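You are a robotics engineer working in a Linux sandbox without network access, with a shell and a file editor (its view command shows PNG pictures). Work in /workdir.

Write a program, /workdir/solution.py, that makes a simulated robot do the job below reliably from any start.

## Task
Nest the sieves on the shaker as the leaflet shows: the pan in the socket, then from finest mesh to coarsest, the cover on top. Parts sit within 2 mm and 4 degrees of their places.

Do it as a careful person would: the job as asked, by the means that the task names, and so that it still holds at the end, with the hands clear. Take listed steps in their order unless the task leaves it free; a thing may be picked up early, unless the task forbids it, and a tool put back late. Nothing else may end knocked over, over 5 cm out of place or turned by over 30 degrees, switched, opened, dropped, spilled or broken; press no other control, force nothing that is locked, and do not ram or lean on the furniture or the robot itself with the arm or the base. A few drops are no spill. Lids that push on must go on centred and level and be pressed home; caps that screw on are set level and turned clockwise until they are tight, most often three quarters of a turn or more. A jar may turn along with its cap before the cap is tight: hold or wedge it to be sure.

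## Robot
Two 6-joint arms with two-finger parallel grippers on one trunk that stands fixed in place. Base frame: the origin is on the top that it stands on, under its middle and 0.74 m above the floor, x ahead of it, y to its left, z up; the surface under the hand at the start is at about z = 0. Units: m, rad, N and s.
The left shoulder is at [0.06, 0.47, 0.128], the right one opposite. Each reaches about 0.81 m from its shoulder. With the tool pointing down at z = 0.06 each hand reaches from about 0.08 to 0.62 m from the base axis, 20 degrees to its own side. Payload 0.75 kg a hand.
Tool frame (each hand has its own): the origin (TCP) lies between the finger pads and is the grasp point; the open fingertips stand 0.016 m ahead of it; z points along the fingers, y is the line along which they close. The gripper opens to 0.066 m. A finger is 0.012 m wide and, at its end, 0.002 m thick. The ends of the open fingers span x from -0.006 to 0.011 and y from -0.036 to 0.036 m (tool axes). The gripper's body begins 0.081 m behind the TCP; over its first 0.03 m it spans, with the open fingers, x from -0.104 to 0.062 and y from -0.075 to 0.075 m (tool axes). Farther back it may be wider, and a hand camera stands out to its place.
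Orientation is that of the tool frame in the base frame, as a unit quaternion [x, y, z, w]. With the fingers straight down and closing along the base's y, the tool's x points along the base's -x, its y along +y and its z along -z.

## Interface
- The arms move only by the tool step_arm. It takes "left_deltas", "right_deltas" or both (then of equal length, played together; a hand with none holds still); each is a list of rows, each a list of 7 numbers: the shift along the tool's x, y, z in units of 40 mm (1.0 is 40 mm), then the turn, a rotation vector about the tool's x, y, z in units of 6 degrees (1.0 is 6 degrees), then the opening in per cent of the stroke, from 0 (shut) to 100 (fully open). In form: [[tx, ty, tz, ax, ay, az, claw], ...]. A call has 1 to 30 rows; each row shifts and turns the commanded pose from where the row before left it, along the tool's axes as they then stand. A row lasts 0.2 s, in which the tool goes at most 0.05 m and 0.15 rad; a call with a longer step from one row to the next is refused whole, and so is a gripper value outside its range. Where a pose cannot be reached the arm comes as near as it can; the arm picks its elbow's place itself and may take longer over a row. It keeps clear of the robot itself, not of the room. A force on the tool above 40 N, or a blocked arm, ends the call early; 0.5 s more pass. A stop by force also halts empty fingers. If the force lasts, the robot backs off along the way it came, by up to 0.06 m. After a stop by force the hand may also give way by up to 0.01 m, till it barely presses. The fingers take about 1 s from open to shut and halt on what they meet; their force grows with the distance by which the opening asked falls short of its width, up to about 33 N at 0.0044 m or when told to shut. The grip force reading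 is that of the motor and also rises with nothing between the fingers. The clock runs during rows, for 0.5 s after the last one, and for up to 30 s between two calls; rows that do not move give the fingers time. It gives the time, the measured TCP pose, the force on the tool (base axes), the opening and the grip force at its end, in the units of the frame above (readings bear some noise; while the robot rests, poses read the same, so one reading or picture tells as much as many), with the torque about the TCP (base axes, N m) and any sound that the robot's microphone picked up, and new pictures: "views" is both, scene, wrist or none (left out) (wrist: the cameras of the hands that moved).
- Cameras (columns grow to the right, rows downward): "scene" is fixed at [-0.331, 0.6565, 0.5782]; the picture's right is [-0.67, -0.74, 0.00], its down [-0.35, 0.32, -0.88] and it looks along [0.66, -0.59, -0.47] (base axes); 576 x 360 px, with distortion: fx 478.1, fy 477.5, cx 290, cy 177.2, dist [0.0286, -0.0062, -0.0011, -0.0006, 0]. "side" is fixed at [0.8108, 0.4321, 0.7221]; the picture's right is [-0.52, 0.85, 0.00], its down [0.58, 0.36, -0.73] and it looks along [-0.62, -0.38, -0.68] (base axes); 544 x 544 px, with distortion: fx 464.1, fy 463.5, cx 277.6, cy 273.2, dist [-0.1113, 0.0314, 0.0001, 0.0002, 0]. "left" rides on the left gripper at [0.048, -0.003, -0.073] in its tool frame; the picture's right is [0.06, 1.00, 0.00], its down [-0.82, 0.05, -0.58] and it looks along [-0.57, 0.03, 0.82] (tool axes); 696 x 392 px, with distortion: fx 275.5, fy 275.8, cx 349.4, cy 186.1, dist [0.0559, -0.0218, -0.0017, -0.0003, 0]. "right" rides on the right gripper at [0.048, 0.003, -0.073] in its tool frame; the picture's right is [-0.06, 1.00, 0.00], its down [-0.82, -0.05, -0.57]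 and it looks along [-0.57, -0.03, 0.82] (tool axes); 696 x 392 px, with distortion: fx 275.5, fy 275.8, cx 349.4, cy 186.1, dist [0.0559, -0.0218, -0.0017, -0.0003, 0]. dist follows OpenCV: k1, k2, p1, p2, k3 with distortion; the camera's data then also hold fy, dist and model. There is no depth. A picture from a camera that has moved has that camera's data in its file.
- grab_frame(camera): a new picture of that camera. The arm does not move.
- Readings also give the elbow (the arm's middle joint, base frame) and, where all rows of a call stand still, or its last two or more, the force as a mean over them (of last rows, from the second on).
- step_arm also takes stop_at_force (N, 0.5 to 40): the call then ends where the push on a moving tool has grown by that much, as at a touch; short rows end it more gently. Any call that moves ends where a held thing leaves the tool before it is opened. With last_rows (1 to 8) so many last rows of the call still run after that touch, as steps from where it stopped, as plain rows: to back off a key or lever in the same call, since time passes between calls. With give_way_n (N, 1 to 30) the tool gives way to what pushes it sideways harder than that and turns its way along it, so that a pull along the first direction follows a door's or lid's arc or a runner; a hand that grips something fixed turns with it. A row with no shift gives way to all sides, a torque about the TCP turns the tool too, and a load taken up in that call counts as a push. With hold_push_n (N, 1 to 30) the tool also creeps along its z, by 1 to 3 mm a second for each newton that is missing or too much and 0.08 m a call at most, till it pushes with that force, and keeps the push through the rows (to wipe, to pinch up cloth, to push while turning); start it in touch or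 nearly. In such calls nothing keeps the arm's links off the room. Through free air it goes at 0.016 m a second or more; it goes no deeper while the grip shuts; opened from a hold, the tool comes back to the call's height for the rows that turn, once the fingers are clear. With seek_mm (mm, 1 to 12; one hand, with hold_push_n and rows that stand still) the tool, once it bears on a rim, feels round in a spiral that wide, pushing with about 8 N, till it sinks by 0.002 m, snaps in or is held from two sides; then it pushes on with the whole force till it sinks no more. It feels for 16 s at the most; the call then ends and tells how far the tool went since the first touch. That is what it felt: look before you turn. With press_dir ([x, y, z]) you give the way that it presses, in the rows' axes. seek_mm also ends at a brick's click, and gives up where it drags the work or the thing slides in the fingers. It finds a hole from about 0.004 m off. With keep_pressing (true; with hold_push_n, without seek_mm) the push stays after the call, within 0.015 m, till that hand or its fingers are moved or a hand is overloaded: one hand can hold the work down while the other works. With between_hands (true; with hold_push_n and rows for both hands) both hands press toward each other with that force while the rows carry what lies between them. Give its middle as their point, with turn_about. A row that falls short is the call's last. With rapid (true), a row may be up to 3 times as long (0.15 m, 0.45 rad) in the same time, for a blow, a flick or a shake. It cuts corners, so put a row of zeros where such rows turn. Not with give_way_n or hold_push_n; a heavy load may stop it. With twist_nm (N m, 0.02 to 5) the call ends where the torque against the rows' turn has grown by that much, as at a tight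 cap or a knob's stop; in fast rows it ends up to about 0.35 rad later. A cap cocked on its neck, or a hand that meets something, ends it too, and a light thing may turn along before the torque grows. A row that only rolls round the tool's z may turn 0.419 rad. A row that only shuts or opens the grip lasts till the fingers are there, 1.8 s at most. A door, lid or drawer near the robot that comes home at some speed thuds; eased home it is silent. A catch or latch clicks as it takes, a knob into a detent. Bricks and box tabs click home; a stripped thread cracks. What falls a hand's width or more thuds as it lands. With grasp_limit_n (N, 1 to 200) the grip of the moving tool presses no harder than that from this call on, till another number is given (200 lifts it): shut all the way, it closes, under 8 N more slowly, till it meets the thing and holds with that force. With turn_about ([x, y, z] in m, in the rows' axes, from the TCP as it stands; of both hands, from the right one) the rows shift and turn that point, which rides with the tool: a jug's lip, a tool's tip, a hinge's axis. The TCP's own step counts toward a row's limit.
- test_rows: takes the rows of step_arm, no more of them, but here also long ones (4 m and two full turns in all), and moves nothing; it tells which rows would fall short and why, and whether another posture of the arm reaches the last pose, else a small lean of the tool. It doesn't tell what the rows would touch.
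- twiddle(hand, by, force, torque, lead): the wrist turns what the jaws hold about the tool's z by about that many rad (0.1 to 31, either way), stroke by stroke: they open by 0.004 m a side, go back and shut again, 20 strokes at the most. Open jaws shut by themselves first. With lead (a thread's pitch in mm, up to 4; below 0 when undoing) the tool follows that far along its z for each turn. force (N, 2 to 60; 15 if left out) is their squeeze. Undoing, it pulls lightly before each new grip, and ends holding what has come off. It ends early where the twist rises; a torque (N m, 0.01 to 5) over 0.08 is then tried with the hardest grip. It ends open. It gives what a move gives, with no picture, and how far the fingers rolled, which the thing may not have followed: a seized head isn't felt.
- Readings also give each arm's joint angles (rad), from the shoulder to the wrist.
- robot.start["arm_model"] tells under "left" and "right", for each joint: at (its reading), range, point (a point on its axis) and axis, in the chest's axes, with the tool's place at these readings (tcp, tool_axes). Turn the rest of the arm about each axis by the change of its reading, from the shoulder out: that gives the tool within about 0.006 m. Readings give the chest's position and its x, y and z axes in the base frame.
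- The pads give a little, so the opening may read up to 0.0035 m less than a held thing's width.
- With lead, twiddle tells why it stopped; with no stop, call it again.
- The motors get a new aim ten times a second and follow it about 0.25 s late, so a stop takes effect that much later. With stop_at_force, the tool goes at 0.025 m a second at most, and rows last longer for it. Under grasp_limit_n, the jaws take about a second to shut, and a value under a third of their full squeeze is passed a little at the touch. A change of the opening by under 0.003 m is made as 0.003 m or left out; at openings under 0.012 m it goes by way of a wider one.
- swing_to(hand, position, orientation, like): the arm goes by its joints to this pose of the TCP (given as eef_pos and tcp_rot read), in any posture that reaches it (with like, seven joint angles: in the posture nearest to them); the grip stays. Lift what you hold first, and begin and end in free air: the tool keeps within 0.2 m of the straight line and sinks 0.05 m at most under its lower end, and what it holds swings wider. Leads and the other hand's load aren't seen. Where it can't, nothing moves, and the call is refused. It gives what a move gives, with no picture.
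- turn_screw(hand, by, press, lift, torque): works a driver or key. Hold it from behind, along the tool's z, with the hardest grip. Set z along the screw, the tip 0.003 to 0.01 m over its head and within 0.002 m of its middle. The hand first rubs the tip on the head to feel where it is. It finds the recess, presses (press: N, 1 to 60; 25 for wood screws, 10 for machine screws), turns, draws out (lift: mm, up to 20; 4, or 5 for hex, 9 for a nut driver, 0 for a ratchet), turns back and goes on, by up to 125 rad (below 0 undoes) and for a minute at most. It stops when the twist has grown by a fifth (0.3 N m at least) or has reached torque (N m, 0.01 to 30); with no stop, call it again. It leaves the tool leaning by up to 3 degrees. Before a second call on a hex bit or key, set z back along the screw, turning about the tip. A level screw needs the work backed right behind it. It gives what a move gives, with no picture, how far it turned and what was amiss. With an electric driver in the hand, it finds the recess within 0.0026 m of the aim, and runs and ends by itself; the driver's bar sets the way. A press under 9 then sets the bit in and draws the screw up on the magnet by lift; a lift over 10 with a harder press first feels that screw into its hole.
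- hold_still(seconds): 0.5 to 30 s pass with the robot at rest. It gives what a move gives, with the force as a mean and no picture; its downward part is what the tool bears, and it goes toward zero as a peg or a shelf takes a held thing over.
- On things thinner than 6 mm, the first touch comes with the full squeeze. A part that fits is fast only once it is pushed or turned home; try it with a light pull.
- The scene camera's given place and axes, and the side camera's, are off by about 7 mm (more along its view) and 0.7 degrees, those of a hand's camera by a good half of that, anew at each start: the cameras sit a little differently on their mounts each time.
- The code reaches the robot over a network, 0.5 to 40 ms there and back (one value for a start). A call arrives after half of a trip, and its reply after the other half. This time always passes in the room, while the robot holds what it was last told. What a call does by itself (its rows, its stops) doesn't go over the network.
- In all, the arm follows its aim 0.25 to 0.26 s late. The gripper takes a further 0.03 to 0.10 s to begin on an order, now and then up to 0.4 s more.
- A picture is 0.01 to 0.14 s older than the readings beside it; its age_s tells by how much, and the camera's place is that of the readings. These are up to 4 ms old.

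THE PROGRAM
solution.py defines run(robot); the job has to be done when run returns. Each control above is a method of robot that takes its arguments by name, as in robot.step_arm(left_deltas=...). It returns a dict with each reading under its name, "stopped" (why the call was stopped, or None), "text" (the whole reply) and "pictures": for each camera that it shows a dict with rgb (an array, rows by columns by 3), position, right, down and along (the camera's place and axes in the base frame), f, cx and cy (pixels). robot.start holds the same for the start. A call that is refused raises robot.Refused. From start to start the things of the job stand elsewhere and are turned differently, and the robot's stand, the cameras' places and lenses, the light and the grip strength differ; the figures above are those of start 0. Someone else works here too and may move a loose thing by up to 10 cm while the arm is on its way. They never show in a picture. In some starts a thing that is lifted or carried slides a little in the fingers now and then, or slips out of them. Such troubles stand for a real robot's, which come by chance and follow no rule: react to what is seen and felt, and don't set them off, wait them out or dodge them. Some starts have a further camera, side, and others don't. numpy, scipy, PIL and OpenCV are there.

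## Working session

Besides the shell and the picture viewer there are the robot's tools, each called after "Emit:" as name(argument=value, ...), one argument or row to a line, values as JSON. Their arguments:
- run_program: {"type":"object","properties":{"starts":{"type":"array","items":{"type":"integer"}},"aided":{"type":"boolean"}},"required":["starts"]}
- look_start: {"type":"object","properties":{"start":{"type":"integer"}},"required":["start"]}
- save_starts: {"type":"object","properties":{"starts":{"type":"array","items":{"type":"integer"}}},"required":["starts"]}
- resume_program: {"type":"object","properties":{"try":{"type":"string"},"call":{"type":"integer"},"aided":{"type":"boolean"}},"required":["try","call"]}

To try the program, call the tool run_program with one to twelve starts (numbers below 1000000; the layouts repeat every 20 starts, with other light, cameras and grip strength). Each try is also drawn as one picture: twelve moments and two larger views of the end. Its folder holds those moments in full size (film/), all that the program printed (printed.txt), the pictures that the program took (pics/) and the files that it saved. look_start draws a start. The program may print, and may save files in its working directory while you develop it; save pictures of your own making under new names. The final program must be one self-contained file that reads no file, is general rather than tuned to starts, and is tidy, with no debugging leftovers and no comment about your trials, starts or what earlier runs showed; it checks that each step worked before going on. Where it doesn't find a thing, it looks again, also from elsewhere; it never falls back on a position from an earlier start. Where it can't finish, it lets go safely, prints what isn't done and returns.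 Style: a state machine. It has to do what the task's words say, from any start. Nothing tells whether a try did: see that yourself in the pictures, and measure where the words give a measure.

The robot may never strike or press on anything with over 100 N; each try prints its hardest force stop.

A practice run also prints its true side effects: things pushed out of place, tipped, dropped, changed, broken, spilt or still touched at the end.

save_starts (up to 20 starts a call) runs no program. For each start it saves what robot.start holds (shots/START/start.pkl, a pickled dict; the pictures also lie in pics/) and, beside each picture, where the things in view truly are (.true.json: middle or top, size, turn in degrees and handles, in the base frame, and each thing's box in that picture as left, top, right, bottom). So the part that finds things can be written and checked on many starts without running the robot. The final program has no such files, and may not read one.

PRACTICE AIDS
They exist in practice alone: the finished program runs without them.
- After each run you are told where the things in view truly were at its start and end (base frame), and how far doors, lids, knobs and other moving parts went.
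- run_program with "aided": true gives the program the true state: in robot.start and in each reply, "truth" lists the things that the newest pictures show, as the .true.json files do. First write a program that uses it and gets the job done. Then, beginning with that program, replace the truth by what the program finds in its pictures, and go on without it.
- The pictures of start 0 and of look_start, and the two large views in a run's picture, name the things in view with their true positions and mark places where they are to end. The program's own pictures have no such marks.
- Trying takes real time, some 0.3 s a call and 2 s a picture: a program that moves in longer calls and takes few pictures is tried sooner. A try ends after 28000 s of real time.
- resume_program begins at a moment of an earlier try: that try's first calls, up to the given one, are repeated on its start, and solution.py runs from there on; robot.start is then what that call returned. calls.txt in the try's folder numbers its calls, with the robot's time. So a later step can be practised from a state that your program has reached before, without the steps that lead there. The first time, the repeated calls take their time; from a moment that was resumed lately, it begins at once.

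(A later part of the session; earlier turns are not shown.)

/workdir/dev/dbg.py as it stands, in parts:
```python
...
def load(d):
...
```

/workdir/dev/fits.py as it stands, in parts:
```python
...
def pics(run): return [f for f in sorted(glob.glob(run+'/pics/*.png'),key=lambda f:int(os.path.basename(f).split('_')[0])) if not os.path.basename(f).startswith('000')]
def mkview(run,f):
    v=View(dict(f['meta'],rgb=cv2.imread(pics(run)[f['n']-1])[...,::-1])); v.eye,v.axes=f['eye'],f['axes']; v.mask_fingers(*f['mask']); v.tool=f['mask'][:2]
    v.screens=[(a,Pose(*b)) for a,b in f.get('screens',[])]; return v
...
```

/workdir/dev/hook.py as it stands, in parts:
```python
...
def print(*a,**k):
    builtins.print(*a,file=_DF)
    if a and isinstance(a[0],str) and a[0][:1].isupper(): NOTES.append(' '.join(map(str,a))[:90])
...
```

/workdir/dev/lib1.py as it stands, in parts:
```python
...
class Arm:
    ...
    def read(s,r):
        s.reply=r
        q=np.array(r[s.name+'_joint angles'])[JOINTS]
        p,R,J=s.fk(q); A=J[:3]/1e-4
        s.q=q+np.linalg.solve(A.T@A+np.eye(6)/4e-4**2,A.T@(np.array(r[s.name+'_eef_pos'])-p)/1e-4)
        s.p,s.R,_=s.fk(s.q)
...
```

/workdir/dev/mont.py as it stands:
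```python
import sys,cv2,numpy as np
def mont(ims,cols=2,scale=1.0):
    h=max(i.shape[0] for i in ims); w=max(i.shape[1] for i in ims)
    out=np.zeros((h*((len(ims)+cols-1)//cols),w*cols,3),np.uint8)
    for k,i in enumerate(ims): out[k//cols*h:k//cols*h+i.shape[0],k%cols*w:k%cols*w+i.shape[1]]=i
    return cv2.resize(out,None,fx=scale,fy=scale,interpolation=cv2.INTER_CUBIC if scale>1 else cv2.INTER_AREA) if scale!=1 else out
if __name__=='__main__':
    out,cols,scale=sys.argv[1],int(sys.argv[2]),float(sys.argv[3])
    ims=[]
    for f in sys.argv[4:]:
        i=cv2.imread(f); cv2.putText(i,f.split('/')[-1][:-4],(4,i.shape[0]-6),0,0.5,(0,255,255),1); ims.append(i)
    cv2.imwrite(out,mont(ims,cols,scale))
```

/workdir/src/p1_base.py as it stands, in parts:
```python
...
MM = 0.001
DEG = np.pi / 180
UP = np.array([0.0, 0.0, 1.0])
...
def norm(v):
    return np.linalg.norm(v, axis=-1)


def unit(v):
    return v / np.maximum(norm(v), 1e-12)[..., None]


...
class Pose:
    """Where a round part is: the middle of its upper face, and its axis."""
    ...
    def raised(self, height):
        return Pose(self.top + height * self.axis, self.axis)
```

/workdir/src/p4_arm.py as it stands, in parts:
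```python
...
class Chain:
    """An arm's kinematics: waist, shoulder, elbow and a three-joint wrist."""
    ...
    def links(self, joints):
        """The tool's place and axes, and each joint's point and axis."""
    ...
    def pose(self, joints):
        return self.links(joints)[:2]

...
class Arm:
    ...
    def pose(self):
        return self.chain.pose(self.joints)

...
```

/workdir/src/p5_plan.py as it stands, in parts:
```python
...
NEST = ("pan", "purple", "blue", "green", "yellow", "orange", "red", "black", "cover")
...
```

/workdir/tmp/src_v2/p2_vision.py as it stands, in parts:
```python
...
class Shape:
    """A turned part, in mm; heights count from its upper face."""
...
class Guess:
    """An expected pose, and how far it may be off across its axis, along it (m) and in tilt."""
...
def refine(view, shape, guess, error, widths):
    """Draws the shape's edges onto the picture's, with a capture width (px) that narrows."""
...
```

```bash
cd /workdir; cat > dev/jm.py <<'E'
exec(open('/workdir/dev/dbg.py').read())
np.set_printoptions(precision=1,suppress=True,linewidth=200,formatter={'float':lambda x:'%6.1f'%x})
M=[]
for r in sorted(glob.glob('runs/014*')):
    L=pickle.load(open(r+'/log.pkl','rb')); chs={h:Chain(L['start'],h) for h in('left','right')}
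    ms=L['moves']
    for i,m in enumerate(ms):
        if m['state'] in('align','lower','reach') and m['n']<=2 and i and not(m['state']=='lower' and ms[i-2]['state']=='lower' and ms[i-3]['state']=='lower'):
            o,A,p,_=chs[m['arm']].links(m['read']); sh=chs[m['arm']].shoulder
            M.append((r[-2:]+m['arm'][0],m['aim']-m['a0'],m['read']-m['r0'],m['a0']-m['r0'],m['aim']-m['read'],ms[i-1]['read']-ms[i-1]['r0'],norm((p[4]-sh)[:2]),norm((p[4]-p[2])[:2]),m['held']))
da,dq,l0,l1,dp=[np.array([m[k] for m in M])*1000 for k in range(1,6)]; R=np.array([m[6] for m in M]); held=np.array([m[8] for m in M]); print(len(M))
for j in range(6):
    for s in(1,-1):
        u=s*dq[:,j]>1.5; again=u&(s*dp[:,j]>1.5)&(s*da[:,j]>0); stuck=(abs(dq[:,j])<0.4)&(s*dp[:,j]>1.5)&(s*da[:,j]>0.5)
        print('j',j,s,'n',u.sum(),'edge by reach',np.array([np.median(l1[u&(R>a)&(R<a+0.1),j]) if (u&(R>a)&(R<a+0.1)).sum()>3 else np.nan for a in(0.15,0.25,0.35,0.45)]),'sd %.1f'%l1[u,j].std(),'repeat sd %.1f mean %.1f'%((l1-l0)[again,j].std(),(l1-l0)[again,j].mean()),'stuck',stuck.sum(),'p50/90 of ignored',np.percentile(abs(da[stuck,j]),[50,90]) if stuck.sum() else '')
# do wrong-way moves happen?
for j in range(6): print(j,'wrong way',((da[:,j]*dq[:,j]<0)&(abs(dq[:,j])>1.5)).mean().round(3),'over',((abs(dq[:,j])>abs(da[:,j])+2.5)).mean().round(3))
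E
python3 dev/jm.py
```

```text
1672
j 0 1 n 334 edge by reach [   3.5    4.5    1.4    0.8] sd 4.3 repeat sd 1.9 mean -0.7 stuck 24 p50/90 of ignored [   1.3    3.1]
j 0 -1 n 318 edge by reach [  -1.3   -0.6   -3.1   -3.3] sd 4.4 repeat sd 2.8 mean 0.9 stuck 15 p50/90 of ignored [   1.3    2.6]
j 1 1 n 971 edge by reach [  15.9   14.7   11.0    2.0] sd 9.0 repeat sd 2.3 mean -0.4 stuck 22 p50/90 of ignored [   1.9    2.6]
j 1 -1 n 171 edge by reach [  -8.8  -15.0  -25.9  -37.0] sd 15.9 repeat sd 2.9 mean 0.0 stuck 7 p50/90 of ignored [   3.3    3.5]
j 2 1 n 1288 edge by reach [   5.8    7.1    7.4   15.0] sd 7.6 repeat sd 3.1 mean -0.3 stuck 27 p50/90 of ignored [   1.7    3.8]
j 2 -1 n 119 edge by reach [  -8.3   -6.9   -3.6    7.1] sd 12.1 repeat sd 6.8 mean -3.7 stuck 0 p50/90 of ignored 
j 3 1 n 586 edge by reach [  -6.2   -5.1    0.0    7.0] sd 11.1 repeat sd 3.3 mean -0.4 stuck 22 p50/90 of ignored [   1.1    4.1]
j 3 -1 n 387 edge by reach [  -1.4   -7.3    2.6    8.1] sd 13.8 repeat sd 2.8 mean 0.8 stuck 19 p50/90 of ignored [   1.1    1.8]
j 4 1 n 37 edge by reach [   2.7    nan   -0.9  -11.3] sd 7.6 repeat sd 0.0 mean 2.9 stuck 0 p50/90 of ignored 
j 4 -1 n 1532 edge by reach [  -4.3   -6.4   -6.2  -12.5] sd 6.0 repeat sd 2.9 mean 0.1 stuck 8 p50/90 of ignored [   2.7    3.8]
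j 5 1 n 456 edge by reach [   3.8    8.3   -2.0   -2.7] sd 12.4 repeat sd 3.9 mean -0.4 stuck 18 p50/90 of ignored [   1.2    4.7]
j 5 -1 n 675 edge by reach [   3.6    3.6   -1.7   -3.8] sd 10.8 repeat sd 4.2 mean 0.5 stuck 10 p50/90 of ignored [   2.5    3.5]
0 wrong way 0.039 over 0.047
1 wrong way 0.042 over 0.082
2 wrong way 0.033 over 0.132
3 wrong way 0.11 over 0.136
4 wrong way 0.016 over 0.16
5 wrong way 0.126 over 0.167
```

```bash
cd /workdir; python3 - <<'E'
import sys; __name__='x'
exec(open('/workdir/dev/fits.py').read())
ims=[]
for run in('runs/014_start1','runs/014_start28'):
    L=pickle.load(open(run+'/log.pkl','rb'))
    for f in L['side']:
        im=cv2.imread(pics(run)[f['n']-1]); ims.append(cv2.resize(im[:,200:500],None,fx=1.25,fy=1.25,interpolation=cv2.INTER_CUBIC))
cv2.imwrite('tmp/a.png',np.hstack(ims))
E
```

```text
(no output)
```

View /workdir/tmp/a.png

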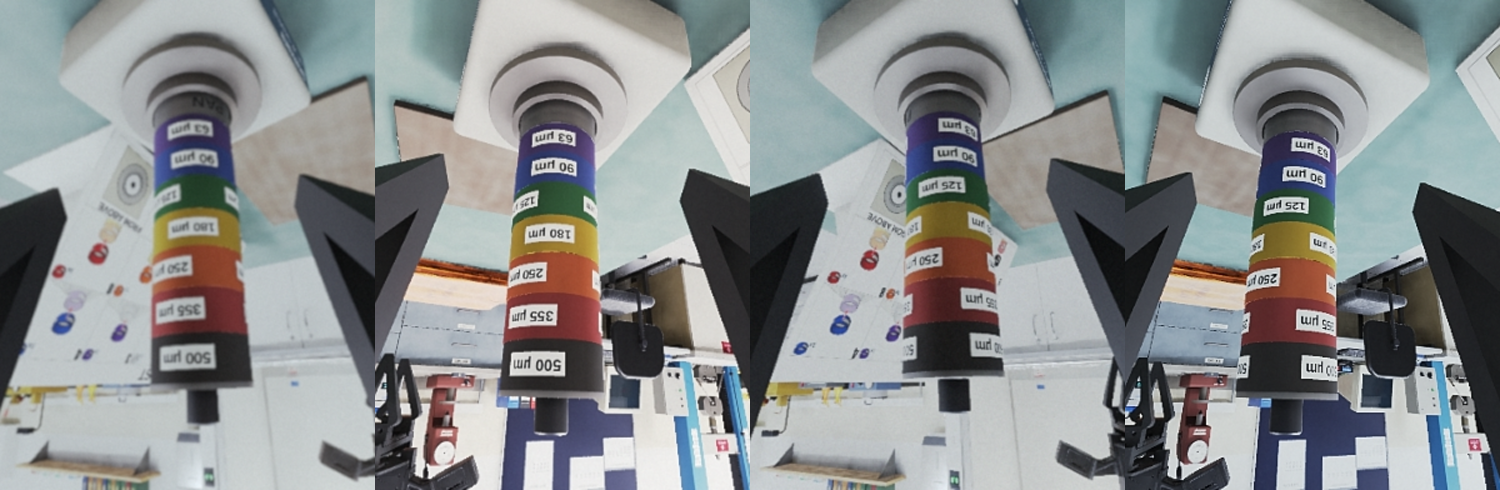

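```bash
cd /workdir; cat > dev/side.py <<'E'
import sys
runs=sys.argv[1:]; __name__='x'
exec(open('/workdir/dev/an3.py').read()); exec(open('/workdir/dev/fits.py').read())
np.set_printoptions(precision=1,suppress=True,linewidth=200,formatter={'float':lambda x:'%5.1f'%x})
RING=Shape(edges=((29,0,1,0,0),(29,-24,1,0,0)),walls=((29,-24,0),),solids=((0,29,-60,30),))
FOOT=Shape(edges=((36,0,1,1,0),(36,-12,0.8,-1,-1),(54.8,-12,1,1,-1)),walls=(),solids=((0,36,-12,0),(0,29.5,0,190)))
H=np.r_[0,19+24*np.arange(8)]*MM
def side_fit(v,top):
    axis=UP; whole=Shape(edges=FOOT.edges+tuple((29,h/MM,0.5,0,0) for h in H[1:]),walls=tuple((29,h/MM-24,h/MM) for h in H[2:]),solids=FOOT.solids)
    P=refine(v,whole,Guess(Pose(top,UP),4*MM,4*MM,1.5*DEG),np.zeros(5),(4,3,2,1.4,0.9)).pose
    shapes=[FOOT]+[RING]*7; hs=np.r_[0,H[2:]]
    fits=[refine(v,s,Guess(P.raised(h),2*MM,1*MM,2*DEG),np.zeros(5),(1.4,0.9,0.6,0.6)) for s,h in zip(shapes,hs)]
    lat=unit(np.cross(UP,top-v.eye)); rolls=np.array([f.pose.axis@lat for f in fits])/DEG
    out=[]
    for w in([1]+[0]*7,[0]+[1]*7,[4]+[1]*7):
        axis=unit(np.array(w)@[f.pose.axis for f in fits]); 
        g=[refine(v,s,Guess(Pose(f.pose.top,axis),1*MM,1*MM,0.001*DEG),np.zeros(5),(0.9,0.6,0.6)).pose.top for s,f in zip(shapes,fits)]
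        l=unit(np.cross(axis,top-v.eye)); out.append((np.array(g[1:])-g[0])@l/MM)
    g=[refine(v,s,Guess(Pose(f.pose.top,UP),1*MM,1*MM,0.001*DEG),np.zeros(5),(0.9,0.6,0.6)).pose.top for s,f in zip(shapes,fits)]
    out.append((np.array(g[1:])-g[0])@lat/MM)
    return lat,rolls,out,[f.match for f in fits]
if runs:
  E=[]
  for run in runs:
    L=pickle.load(open(run+'/log.pkl','rb'))
    for f in L.get('side',[]):
        v=mkview(run,f); lat,rolls,out,ms=side_fit(v,f['places']['socket']); T={}
        for t in L['truth'][:f['n']+1]: T.update(t)
        tr=np.array([np.array(T[n]['centre'])-T['shaker']['centre'] for n in NEST[1:8]])@lat/MM
        kin=np.array([f['places'][n]-f['places']['socket'] for n in NEST[1:8]])@lat/MM
        print(run[-7:],f['arm'][0],'rolls',rolls,'m %.2f %.2f'%(ms[0],np.mean(ms[1:])),'true',tr); E.append([o-tr for o in out]+[kin-tr])
        print('      mean err top4: foot, rings, both, UP, kin',np.array(E[-1])[:,3:].mean(1),'rings',out[1])
  E=np.array(E); print('rms',np.sqrt((E[:,:,3:].mean(2)**2).mean(0)).round(2).tolist())
E
python3 dev/side.py runs/014*
```

```text
_start1 r rolls [ -0.0   0.1   0.2  -0.8  -0.5  -0.4   0.3   0.2] m 0.66 0.75 true [ -0.5  -0.5   0.0  -0.9  -0.9  -0.9  -1.2]
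      mean err top4: foot, rings, both, UP, kin [ -0.0   0.2   0.1  -0.1   0.7] rings [ -0.4   0.0   0.1  -0.4  -0.8  -1.0  -0.8]
_start1 l rolls [  0.3  -0.0   1.1   1.0   0.9   0.7   0.6   0.3] m 0.78 0.82 true [ -0.4  -0.4   0.0   0.9   0.9   0.9   2.2]
      mean err top4: foot, rings, both, UP, kin [ -0.3  -1.2  -0.9   0.6  -1.2] rings [ -0.5  -0.9  -0.5  -0.3   0.0   0.2   0.3]
start16 r rolls [ -0.0   0.0  -0.1  -0.9   0.8   0.5   0.4   0.1] m 0.77 0.80 true [  0.0   0.4   0.4  -0.9   0.0   0.0   0.0]
      mean err top4: foot, rings, both, UP, kin [  0.4  -0.0   0.1   0.3  -0.1] rings [  0.2  -0.0  -0.3  -0.7  -0.5  -0.2   0.3]
start16 l rolls [ -0.2   0.2   0.1   0.1  -0.8  -0.8  -0.3  -0.2] m 0.85 0.81 true [  0.0   0.3   0.3   0.9   0.0   0.0   0.0]
      mean err top4: foot, rings, both, UP, kin [ -0.6  -0.5  -0.5  -1.2   0.3] rings [ -0.1   0.3   0.5   0.4   0.1  -0.7  -0.8]
start24 r rolls [ -0.0   1.3  -0.5  -0.4  -0.3   0.0  -0.1  -0.0] m 0.80 0.80 true [ -1.0  -0.2   0.6  -0.2  -0.8  -0.8   0.0]
      mean err top4: foot, rings, both, UP, kin [  0.1   0.0   0.0   0.1  -0.1] rings [ -0.6   0.3  -0.0  -0.3  -0.4  -0.4  -0.6]
start24 l rolls [  0.1  -0.8  -0.5   0.4  -0.3  -0.4  -0.1  -0.0] m 0.87 0.83 true [  2.2   1.3   0.5   1.3   0.9   0.9   0.0]
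      mean err top4: foot, rings, both, UP, kin [ -0.3   0.7   0.3  -0.0   0.4] rings [  1.8   1.2   1.3   1.6   1.6   1.3   1.3]
start25 r rolls [ -0.1  -0.3  -0.3  -1.0  -0.1   0.1  -0.1  -0.0] m 0.79 0.80 true [  0.0  -0.8  -0.6  -1.4  -1.6  -1.6  -0.8]
      mean err top4: foot, rings, both, UP, kin [  0.1   0.6   0.4  -0.1   0.2] rings [  0.3  -0.2  -0.4  -0.9  -0.9  -0.7  -0.5]
start25 l rolls [  0.1   0.4  -0.6   0.9   0.6   0.7  -0.3  -0.1] m 0.80 0.77 true [  0.0   0.9  -0.5   0.4   1.8   1.8   0.9]
      mean err top4: foot, rings, both, UP, kin [  0.1  -0.3  -0.1   0.3  -0.6] rings [  0.0   0.4   0.1   0.7   0.9   1.3   1.0]
start27 r rolls [ -0.2  -1.0   0.7  -0.4  -0.3  -0.2  -0.1  -0.2] m 0.73 0.79 true [  0.5   0.5   0.0   0.4   0.0   0.0   0.5]
      mean err top4: foot, rings, both, UP, kin [  0.5   0.4   0.4  -0.1   0.9] rings [  0.8   0.3   0.7   0.5   0.4   0.5   1.0]
start27 l rolls [  0.4   1.3   0.1  -0.4   0.7   0.6   0.4   0.3] m 0.70 0.74 true [  0.4   0.4   0.0  -1.3   0.0   0.0   0.4]
      mean err top4: foot, rings, both, UP, kin [ -0.4  -0.5  -0.4   0.6  -0.0] rings [ -0.2  -0.1  -0.4  -1.0  -0.8  -0.6  -0.4]
start28 r rolls [  0.1   0.0   1.3  -0.1  -0.0  -0.1   0.1   0.2] m 0.72 0.79 true [  0.9   0.4   1.2   0.9   0.4   0.4   0.4]
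      mean err top4: foot, rings, both, UP, kin [ -0.1  -0.3  -0.2   0.2  -0.2] rings [  0.1   0.5   0.9   0.5   0.2   0.0   0.1]
start28 l rolls [  0.3  -0.3  -0.3   0.8  -0.2   0.7   0.6   0.3] m 0.84 0.82 true [ -0.9  -1.3  -2.2  -0.9  -1.3  -1.3  -1.3]
      mean err top4: foot, rings, both, UP, kin [ -0.1   0.2   0.1   0.9   0.3] rings [ -0.5  -1.2  -1.6  -1.3  -1.2  -0.8  -0.7]
start32 l rolls [  0.4   0.4   0.6  -0.2  -0.2  -0.4  -0.4   0.4] m 0.82 0.75 true [  0.0   0.0   0.0  -0.9  -1.3  -1.7  -1.7]
      mean err top4: foot, rings, both, UP, kin [  0.1   1.0   0.7   1.1   0.9] rings [ -0.4  -0.1  -0.0  -0.5  -0.3  -0.7  -0.0]
start32 r rolls [  0.1   0.3   0.6   0.0  -0.1   0.4   0.0  -0.0] m 0.82 0.79 true [  0.0   0.0   0.0   0.9   0.4  -0.1  -0.1]
      mean err top4: foot, rings, both, UP, kin [ -0.0  -0.1  -0.1   0.3  -0.3] rings [  0.1   0.5   0.7   0.2   0.1   0.3   0.1]
rms [0.28, 0.55, 0.41, 0.56, 0.57]
```

```bash
cd /workdir; awk '/> choose green/{f=1} f{print} /> recover/{exit}' runs/014_start30/debug.txt | grep -vE "nudge|travel|scan" | cut -c1-140 | head -48; for s in 24 25 30 31; do grep -B4 -m1 "> search" runs/014_start$s/debug.txt | cut -c1-140; done
```

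```text
> choose green right try 0
   grasp cost 0.3 lean 30 swerve -20 offsets [ 0.6  0.2  0.3 -2.3 -0.6  3.6]
> reach green left try 1
   fit#43 pic43 SIEVE m0.82 s0.91 d [0.4 0.6 0.1] tilt [0.4 0.6] tool [15.8  2.  48.4]
   fit#44 pic44 SIEVE m0.80 s0.93 d [-0.2 -0.3 -0.1] tilt [0.3 0.5] tool [12.1  0.  21.4]
> grip green left try 1
   fit#45 pic45 SIEVE m0.85 s0.72 d [-0.5 -0.1  0.7] tilt [ 1.  -0.5] tool [-0.8  0.2 -0.5]
   opening 0.0556
> carry green left try 1
   fit#46 pic46 SIEVE m0.83 s0.72 d [-0. -0. -0.] tilt [0.1 0.3] tool [-0.8  0.2 -0.4]
   fit#47 pic46 SIEVE m0.80 s0.70 d [ 1.1  0.4 -0.6] tilt [0.1 0.5] tool [ 19.5 -70.1  54.9]
> align green left try 1
   fit#48 pic47 SIEVE m0.75 s0.72 d [-0.   0.1  0. ] tilt [ 0.5 -1.7] tool [-0.7  0.2 -0.5]
   fit#49 pic47 SIEVE m0.41 s0.18 d [ 0.3  0.4 -0. ] tilt [-0. -0.] tool [16.9  1.2 28.7]
   truth green ([345, -92, 169], 2) on ([345, -91, 136], 0)
> lower green left try 1
   fit#50 pic48 SIEVE m0.78 s0.74 d [-0.5  1.4 -0.2] tilt [-3.7  7.4] tool [ 0.7  0.3 -1.1]
   truth green ([346, -92, 163], 8) on ([345, -91, 136], 0)
> retry green left try 1
> carry green left try 2
A move ended early: the pose is out of reach
> recover green left try 2
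   scan pic 2 {'red': 0.94, 'orange': 0.89, 'green': 0.87, 'purple': 0.88, 'pan': 0.61, 'cover': 0.86} False
   scan pic 3 {'yellow': 0.88, 'blue': 0.82, 'pan': 0.89, 'black': 0.72} False
   scan pic 4 {'yellow': 0.87, 'blue': 0.89, 'pan': 0.88, 'cover': 0.89, 'black': 0.75} False
> view_socket pan right try 0
> search pan right try 0
   scan pic 2 {'orange': 0.8, 'green': 0.85, 'red': 0.79, 'purple': 0.77, 'pan': 0.56, 'cover': 0.88} False
   scan pic 3 {'yellow': 0.84, 'blue': 0.73, 'pan': 0.86, 'black': 0.77} False
   scan pic 4 {'yellow': 0.85, 'blue': 0.8, 'pan': 0.86, 'black': 0.73} False
> view_socket pan right try 0
> search pan right try 0
   scan pic 2 {'red': 0.78, 'purple': 0.83, 'green': 0.84, 'pan': 0.55, 'cover': 0.9} False
   scan pic 3 {'yellow': 0.85, 'black': 0.68, 'pan': 0.83, 'blue': 0.75} False
   scan pic 4 {'yellow': 0.85, 'black': 0.71, 'blue': 0.73, 'cover': 0.82, 'pan': 0.83} False
> view_socket pan right try 0
> search pan right try 0
   scan pic 2 {'red': 0.82, 'purple': 0.74, 'cover': 0.88, 'green': 0.56, 'orange': 0.72} False
   scan pic 3 {'yellow': 0.7, 'black': 0.61, 'blue': 0.71, 'pan': 0.69} False
   scan pic 4 {'yellow': 0.81, 'black': 0.68, 'pan': 0.75, 'blue': 0.72} False
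> view_socket pan right try 0
> search pan right try 0
```

```bash
cd /workdir && ls && ls runs | tail -30 && wc -l src/*.py && cat src/p1_base.py src/p2_vision.py
```

```text
dev
pics
runs
shots
solution.py
src
start0
tmp
004_start1
005_start1
006_start1
007_start13
007_start16
007_start18
007_start2
007_start6
007_start9
008_start2
009_start1
009_start13
009_start16
009_start18
009_start3
009_start6
010_start13
011_start13
012_start13
013_start13
014_start1
014_start13
014_start16
014_start24
014_start25
014_start27
014_start28
014_start30
014_start31
014_start32
   63 src/p1_base.py
  294 src/p2_vision.py
  103 src/p3_find.py
  266 src/p4_arm.py
  139 src/p5_plan.py
  387 src/p6_job.py
 1252 total
from collections import Counter
from contextlib import suppress
from dataclasses import dataclass, replace

import cv2
import numpy as np
from scipy.spatial.transform import Rotation

MM = 0.001
DEG = np.pi / 180
UP = np.array([0.0, 0.0, 1.0])


# ---------------------------------------------------------------- geometry

def norm(v):
    return np.linalg.norm(v, axis=-1)


def unit(v):
    return v / np.maximum(norm(v), 1e-12)[..., None]


def turn(vector):
    """The rotation matrix of a rotation vector."""
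    angle = norm(vector)
    if angle < 1e-12:
        return np.eye(3)
    x, y, z = np.asarray(vector) / angle
    cross = np.array([[0, -z, y], [z, 0, -x], [-y, x, 0]])
    return np.eye(3) + np.sin(angle) * cross + (1 - np.cos(angle)) * cross @ cross


def rotvec(matrix):
    return Rotation.from_matrix(matrix).as_rotvec()


def swing(a, b):
    """The rotation vector of the shortest turn from unit vector a to b."""
    axis = np.cross(a, b)
    return unit(axis) * np.arctan2(norm(axis), a @ b)


def pointing(heading, lean):
    """The tool's axes when it points down, leaning forward along a heading."""
    return turn(UP * heading) @ turn([0, -lean, 0]) @ np.diag([-1.0, 1.0, -1.0])


@dataclass(frozen=True)
class Pose:
    """Where a round part is: the middle of its upper face, and its axis."""
    top: np.ndarray
    axis: np.ndarray

    def out_of(self, origin, axes):
        return Pose(origin + axes @ self.top, axes @ self.axis)

    def into(self, origin, axes):
        return Pose(axes.T @ (self.top - origin), axes.T @ self.axis)

    def raised(self, height):
        return Pose(self.top + height * self.axis, self.axis)


# ---------------------------------------------------------------- the parts

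@dataclass(frozen=True)
class Shape:
    """A turned part, in mm; heights count from its upper face."""
    edges: tuple    # radius, height, weight, shade on the near side and on the far side (1: brighter inside)
    walls: tuple    # radius, lower end, upper end
    solids: tuple   # inner radius, outer radius, lower end, upper end


SIEVE = Shape(edges=((29, 0, 1, 1, 0), (27, 0, 0.6, 0, -1), (22.4, -22.4, 0.6, 1, 1), (29, -24, 0.8, 0, 0)),
              walls=((29, -24, 0),),
              solids=((27, 29, -24, 0),))
PAN = Shape(edges=((29, 0, 1, 1, 1), (27, 0, 0.6, -1, -1), (26, -29.2, 0.4, 0, 0), (29, -30.3, 0.5, 0, 0)),
            walls=((29, -30.3, 0),),
            solids=((27, 29, -30.3, 0),))
COVER = Shape(edges=((29, 0, 1, 1, 0), (8, 17, 0.8, 1, 0), (9, 0, 1, -1, -1)),
              walls=((9, 0, 16),),
              solids=((0, 29, -3, 0), (0, 9, 0, 16)))
SOCKET = Shape(edges=((36, 0, 1, 1, 0), (31, 0, 1, -1, -1), (29.5, -1.6, 0.5, 1, -1), (36, -12, 0.8, -1, -1),
                      (54.8, -12, 0.8, 1, -1)),
               walls=(),
               solids=((29.5, 36, -12, -1.6), (31, 36, -1.6, 0)))

# The edges of one open finger in the tool frame (mm): back of the pad, tip, outer flank.
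FINGER_EDGES = (((-1.4, 33, 15), (-10.5, 33, -40), 16),
                ((-0.5, 33, 16), (7.5, 33, 16), 6),
                ((10.1, 35, 13), (20.5, 48, -30), 16))
FINGER_OUTLINE = ((-13, 33, -55), (-1.3, 33, 16), (9.4, 34, 16), (20.5, 48, -30), (26, 62, -45), (28, 75, -55))
FULL_OPENING = 66 * MM


def hidden(solids, points, eye):
    """Which points the solids hide from the eye, all in the part's own frame (mm)."""
    ray = eye - points
    rise = np.where(np.abs(ray[..., 2]) < 1e-6, 1e-6, ray[..., 2])
    a = np.maximum(ray[..., 0] ** 2 + ray[..., 1] ** 2, 1e-9)
    b = points[..., 0] * ray[..., 0] + points[..., 1] * ray[..., 1]
    c = points[..., 0] ** 2 + points[..., 1] ** 2
    result = np.zeros(a.shape, bool)
    for inner, outer, low, high in solids:
        ends = (low + 0.1 - points[..., 2]) / rise, (high - 0.1 - points[..., 2]) / rise
        first, last = np.maximum(np.minimum(*ends), 0), np.minimum(np.maximum(*ends), 1)
        nearest = np.clip(-b / a, first, last)
        least, most = (a * nearest + 2 * b) * nearest + c, np.maximum(
            (a * first + 2 * b) * first, (a * last + 2 * b) * last) + c
        result |= (last > first) & (least < (outer - 0.05) ** 2) & (most > (inner + 0.05) ** 2)
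    return result


def local_frames(tops, axes, eye):
    """For each pose a frame (rows x, y, z) whose x points to the eye's side, and the eye in it."""
    offset = eye - tops
    height = (offset * axes).sum(-1, keepdims=True)
    toward = unit(offset - height * axes + 1e-9 * np.cross(axes, [0.6, 0.8, 0.0]))
    frames = np.stack([toward, np.cross(axes, toward), axes], -2)
    return frames, np.einsum("...ij,...j->...i", frames, offset) / MM


def outline(shape, tops, axes, eye, count):
    """Points along a shape's edges at many poses: place, direction, weight (0 if hidden), shade."""
    frames, eyes = local_frames(tops, axes, eye)
    points, along, weight, shade = [], [], [], []
    for radius, height, worth, near, far in shape.edges:
        angle = np.linspace(0, 2 * np.pi, int(count * min(1, radius / 16)), endpoint=False) + 0.03
        ring = np.stack([np.cos(angle), np.sin(angle), 0 * angle], -1)
        points.append(np.broadcast_to(radius * ring + height * UP, (len(tops),) + ring.shape))
        along.append(np.cross(UP, ring))
        weight += [worth] * len(ring)
        shade.append(np.where(ring[:, 0] * eyes[:, :1] > radius, near, far))
    weight = [np.broadcast_to(weight, (len(tops), len(weight)))]
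    for radius, low, high in shape.walls:
        heights = np.linspace(low, high, count // 8 + 2)[1:-1]
        cosine = np.minimum(radius / np.maximum(eyes[:, :1], 1e-6), 1)
        for side in (-1, 1):
            points.append(np.stack(np.broadcast_arrays(
                radius * cosine, side * radius * np.sqrt(1 - cosine ** 2), heights), -1))
            along.append(np.tile(UP, (len(heights), 1)))
            weight.append(np.repeat(cosine < 0.9, len(heights), 1))
            shade.append(np.zeros((len(tops), len(heights))))
    points = np.concatenate(points, 1)
    weight = np.concatenate(weight, 1) * ~hidden(shape.solids, points, eyes[:, None])
    return tops[:, None] + MM * points @ frames, np.concatenate(along) @ frames, weight, np.concatenate(shade, 1)


# ---------------------------------------------------------------- pictures

BLEED = 0.32    # px by which a blurred edge at full contrast shifts toward its dark side


def sample(image, pixels, how=cv2.INTER_LINEAR):
    grid = np.ascontiguousarray(pixels, np.float32).reshape(len(pixels), -1, 2)
    values = cv2.remap(image, grid, None, how, borderMode=cv2.BORDER_REPLICATE)
    return values.reshape(pixels.shape[:-1] + image.shape[2:])


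def edge_field(image, blur):
    """How strong an edge each pixel holds, with twice its normal's angle as a vector."""
    smooth = cv2.GaussianBlur(image, (0, 0), blur)
    level = cv2.GaussianBlur(image.mean(2), (0, 0), 3 * blur) + 40
    gx, gy = (cv2.Sobel(smooth, cv2.CV_32F, *order) * (blur / 8) for order in ((1, 0), (0, 1)))
    twice = np.dstack([(gx * gx - gy * gy).mean(2), 2 * (gx * gy).mean(2)])
    return cv2.GaussianBlur(twice / (norm(twice) + (0.03 * level) ** 2)[..., None], (0, 0), 0.7 * blur)


class View:
    """A hand camera's picture, with the camera's place in the base frame."""

    def __init__(self, picture, shift=0.0):
        self.image = cv2.GaussianBlur(picture["rgb"].astype(np.float32), (0, 0), 0.5)
        self.eye = np.array(picture["position"]) + shift
        self.axes = Rotation.from_matrix([picture[k] for k in ("right", "down", "along")]).as_matrix()
        self.focal = np.array([picture["f"], picture.get("fy", picture["f"])])
        self.centre = np.array([picture["cx"], picture["cy"]])
        self.lens = np.array(picture.get("dist", np.zeros(5)), float)
        self.clear = np.zeros(self.image.shape[:2], np.uint8)
        self.clear[2:-2, 2:-2] = 1
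        self.screens = []
        self.fields = {}

    def project(self, points):
        seen = (points - self.eye) @ self.axes.T
        depth = np.maximum(seen[..., 2], 1e-3)
        x, y = np.clip(seen[..., 0] / depth, -1.7, 1.7), np.clip(seen[..., 1] / depth, -1.0, 1.0)
        k1, k2, p1, p2, k3 = self.lens
        r2 = x * x + y * y
        gain = 1 + r2 * (k1 + r2 * (k2 + r2 * k3))
        bent = np.stack([x * gain + 2 * p1 * x * y + p2 * (r2 + 2 * x * x),
                         y * gain + 2 * p2 * x * y + p1 * (r2 + 2 * y * y)], -1)
        return bent * self.focal + self.centre

    def scale(self, point):
        """Pixels to the millimetre at a point."""
        return self.focal[0] * MM / max((point - self.eye) @ self.axes[2], 0.03)

    def mask_fingers(self, origin, axes, opening):
        """Leaves out what lies behind the fingers."""
        corners = np.array(FINGER_OUTLINE) * MM - [0, (FULL_OPENING - opening) / 2, 0]
        height, width = self.clear.shape
        for side in (-1, 1):
            rim = self.project(origin + corners * [1, side, 1] @ axes.T)
            rim = np.vstack([rim, [width * (0.5 + side), 2 * height], [rim[0, 0], 2 * height]]).astype(np.int32)
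            cv2.fillPoly(self.clear, [rim], 0)
            cv2.polylines(self.clear, [rim], True, 0, 4)

    def shows(self, points, pixels):
        shown = sample(self.clear, pixels, cv2.INTER_NEAREST) > 0
        for solids, pose in self.screens:
            frame, eye = local_frames(pose.top, pose.axis, self.eye)
            shown &= ~hidden(solids, (points - pose.top) @ frame.T / MM, eye)
        return shown

    def trace(self, shape, tops, axes, count):
        """A shape's edge points at many poses, with their pixels, normals, weights and shades."""
        points, along, weight, shade = outline(shape, tops, axes, self.eye, count)
        pixels = self.project(points)
        step = self.project(points + 0.1 * MM * along) - pixels
        normals = unit(step[..., ::-1] * [-1, 1])
        return points, pixels, normals, weight, self.shows(points, pixels), shade

    def rough_score(self, shape, tops, axes, blur):
        if blur not in self.fields:
            self.fields[blur] = edge_field(self.image, blur)
        _, pixels, normals, weight, shown, _ = self.trace(shape, tops, axes, 24)
        found, (x, y) = sample(self.fields[blur], pixels), np.moveaxis(normals, -1, 0)
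        match = found[..., 0] * (x * x - y * y) + found[..., 1] * 2 * x * y
        return (weight * shown * match).sum(1) / ((weight * shown).sum(1) + 0.1 * weight.sum(1))

    def edges_near(self, pixels, normals, shade, reach):
        """The offsets (px) along each normal at which edges lie, and how clear each is (0 to 1)."""
        offsets = np.arange(-reach - 1.5, reach + 1.6, 0.5)
        sideways = np.array([-2.4, -1.2, 0, 1.2, 2.4])[:, None] * (normals[:, None, None, ::-1] * [-1, 1])
        strip = pixels[:, None, None] + offsets[:, None, None] * normals[:, None, None] + sideways
        profile = sample(self.image, strip, cv2.INTER_CUBIC).mean(2)
        slope, level = profile[:, 3:-1] - profile[:, 1:-3], profile.mean(2) + 1
        size = norm(slope) / np.sqrt(3)
        before, at, after = size[:, :-2], size[:, 1:-1], size[:, 2:]
        peak = (at > before) & (at >= after) & (shade[:, None] * slope[:, 1:-1].sum(2) <= 0)
        where = offsets[3:-3] + 0.25 * (before - after) / np.minimum(before - 2 * at + after, -1e-6) * peak
        bleed = BLEED * (level[:, 6:] - level[:, :-6]) / (level[:, 6:] + level[:, :-6])
        faint = 0.03 * (level[:, 3:-3] + 40)
        return where + bleed, peak * at ** 2 / (at ** 2 + faint ** 2)


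# ---------------------------------------------------------------- fitting a shape

@dataclass(frozen=True)
class Guess:
    """An expected pose, and how far it may be off across its axis, along it (m) and in tilt."""
    pose: Pose
    across: float
    along: float
    tilt: float

    def basis(self):
        first = unit(np.cross(self.pose.axis, [0.3, 0.95, 0.01]))
        return np.array([first, np.cross(self.pose.axis, first), self.pose.axis])

    def poses(self, errors):
        """Tops and axes for errors given in units of the doubt."""
        basis = self.basis()
        tops = self.pose.top + errors[:, :3] * [self.across, self.across, self.along] @ basis
        return tops, unit(self.pose.axis + self.tilt * errors[:, 3:] @ basis[:2])


@dataclass(frozen=True)
class Fit:
    pose: Pose
    match: float     # share of the edges in view that the picture bears out
    shown: float     # share of the edges that are in view
    worth: float     # match, less a charge for straying from the guess
    error: np.ndarray


def refine(view, shape, guess, error, widths):
    """Draws the shape's edges onto the picture's, with a capture width (px) that narrows."""
    probes = np.vstack([np.zeros(5), 1e-3 * np.eye(5)])
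    for width in widths:
        tops, axes = guess.poses(error + probes)
        points, pixels, normals, weight, shown, shade = view.trace(shape, tops[:1], axes[:1], 48)
        use = (weight[0] > 0) & shown[0]
        share = weight[0, use].sum() / weight.sum()
        if use.sum() < 12:
            return Fit(Pose(tops[0], axes[0]), 0.0, share, -1.0, error)
        points, pixels, normals, weight = points[0, use], pixels[0, use], normals[0, use], weight[0, use]
        moved = tops[1:, None] + points - tops[0] + np.cross(np.cross(axes[0], axes[1:])[:, None], points - tops[0])
        slopes = ((view.project(moved) - pixels) * normals).sum(2).T / 1e-3
        inward = np.sign(((pixels - view.project(tops[0] + ((points - tops[0]) @ axes[0])[:, None] * axes[0]))
                          * normals).sum(1))
        where, clear = view.edges_near(pixels, normals, shade[0, use] * inward, np.ceil(2.5 * width))
        step = np.zeros(5)
        for _ in range(3):
            pull = clear * np.exp(-0.5 * ((where - (slopes @ step)[:, None]) / width) ** 2)
            pull = pull * clear
            total = pull.sum(1)
            trust = 0.25 * weight * total / (total + 0.25) / width ** 2
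            goal = (pull * where).sum(1) / np.maximum(total, 1e-9)
            step = np.linalg.solve((slopes.T * trust) @ slopes + np.eye(5), slopes.T @ (trust * goal) - error)
        error = error + step
    borne = (clear * np.exp(-0.5 * ((where - (slopes @ step)[:, None]) / 0.8) ** 2)).max(1)
    match = weight @ borne / (weight.sum() + 3)
    tops, axes = guess.poses(error[None])
    return Fit(Pose(tops[0], axes[0]), match, share, match - 0.005 * error @ error, error)


def locate(view, shape, guess, rounds=2):
    """The best fit of a shape near a guess: random searches on blurred edges, then fine fits."""
    scale = view.scale(guess.pose.top)
    blur = 1.0 if scale < 1.3 else 1.6 if scale < 2.1 else 2.4
    grain = np.minimum([2 * MM / guess.across] * 2 + [3 * MM / guess.along] + [5 * DEG / guess.tilt] * 2, 0.6)
    random = np.random.default_rng(0)

    def best(errors, count):
        score = view.rough_score(shape, *guess.poses(errors), blur) - 0.005 * (errors ** 2).sum(1)
        return errors[np.argsort(-score)[:count]]

    fits = [refine(view, shape, guess, np.zeros(5), (1.4 * blur, 0.9 * blur, 0.9))]
    seeds = 1.2 * random.normal(size=(1200, 5))
    for _ in range(rounds):
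        seeds = best(np.repeat(best(seeds, 16), 30, 0) + 0.7 * grain * random.normal(size=(480, 5)), 80)
        starts = []
        for seed in seeds:
            if len(starts) < 6 and all(norm((seed - other) / grain) > 1.5 for other in starts):
                starts.append(seed)
        fits += [refine(view, shape, guess, start, (1.4 * blur, 0.9 * blur, 0.9)) for start in starts]
        leader = max(fits, key=lambda fit: fit.worth).error
        seeds, blur = leader + grain * random.normal(size=(800, 5)), 1.0
    return refine(view, shape, guess, leader, (0.8, 0.6, 0.6))


def camera_shift(shots):
    """How far a hand's camera truly sits from its stated place (tool axes), from its open fingers."""
    picture, origin, axes = shots[0]
    view = View(dict(picture, rgb=np.mean([shot[0]["rgb"] for shot in shots], 0)))
    view.eye, view.axes = axes.T @ (view.eye - origin), view.axes @ axes
    lines = [(np.multiply(a, [1, side, 1]) * MM, np.multiply(b, [1, side, 1]) * MM, count)
             for a, b, count in FINGER_EDGES for side in (-1, 1)]
    points = np.vstack([np.linspace(a, b, count) for a, b, count in lines])
    along = np.vstack([np.tile(unit(b - a), (count, 1)) for a, b, count in lines])
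    normals = unit((view.project(points + 0.1 * MM * along) - view.project(points))[:, ::-1] * [-1, 1])
    twice = np.stack([normals[:, 0] ** 2 - normals[:, 1] ** 2, 2 * normals[:, 0] * normals[:, 1]], -1)
    grid = np.stack(np.meshgrid(np.arange(-10, 11), np.arange(-7, 8), np.arange(-14, 15)), -1).reshape(-1, 3) * MM
    found = sample(edge_field(view.image, 2.0), view.project(points - grid[:, None]))
    shift = grid[(found * twice).sum((1, 2)).argmax()]
    for width in (3.0, 2.0, 1.5, 1.5):
        pixels = view.project(points - shift)
        slopes = ((view.project(points - shift - MM * np.eye(3)[:, None]) - pixels) * normals).sum(2).T
        where, clear = view.edges_near(pixels, normals, np.zeros(len(points)), 7)
        pull = clear ** 2 * np.exp(-0.5 * (where / width) ** 2)
        shift = shift + MM * np.linalg.solve((slopes.T * pull.sum(1)) @ slopes + 0.1 * np.eye(3),
                                             slopes.T @ (pull * where).sum(1))
    return shift
```

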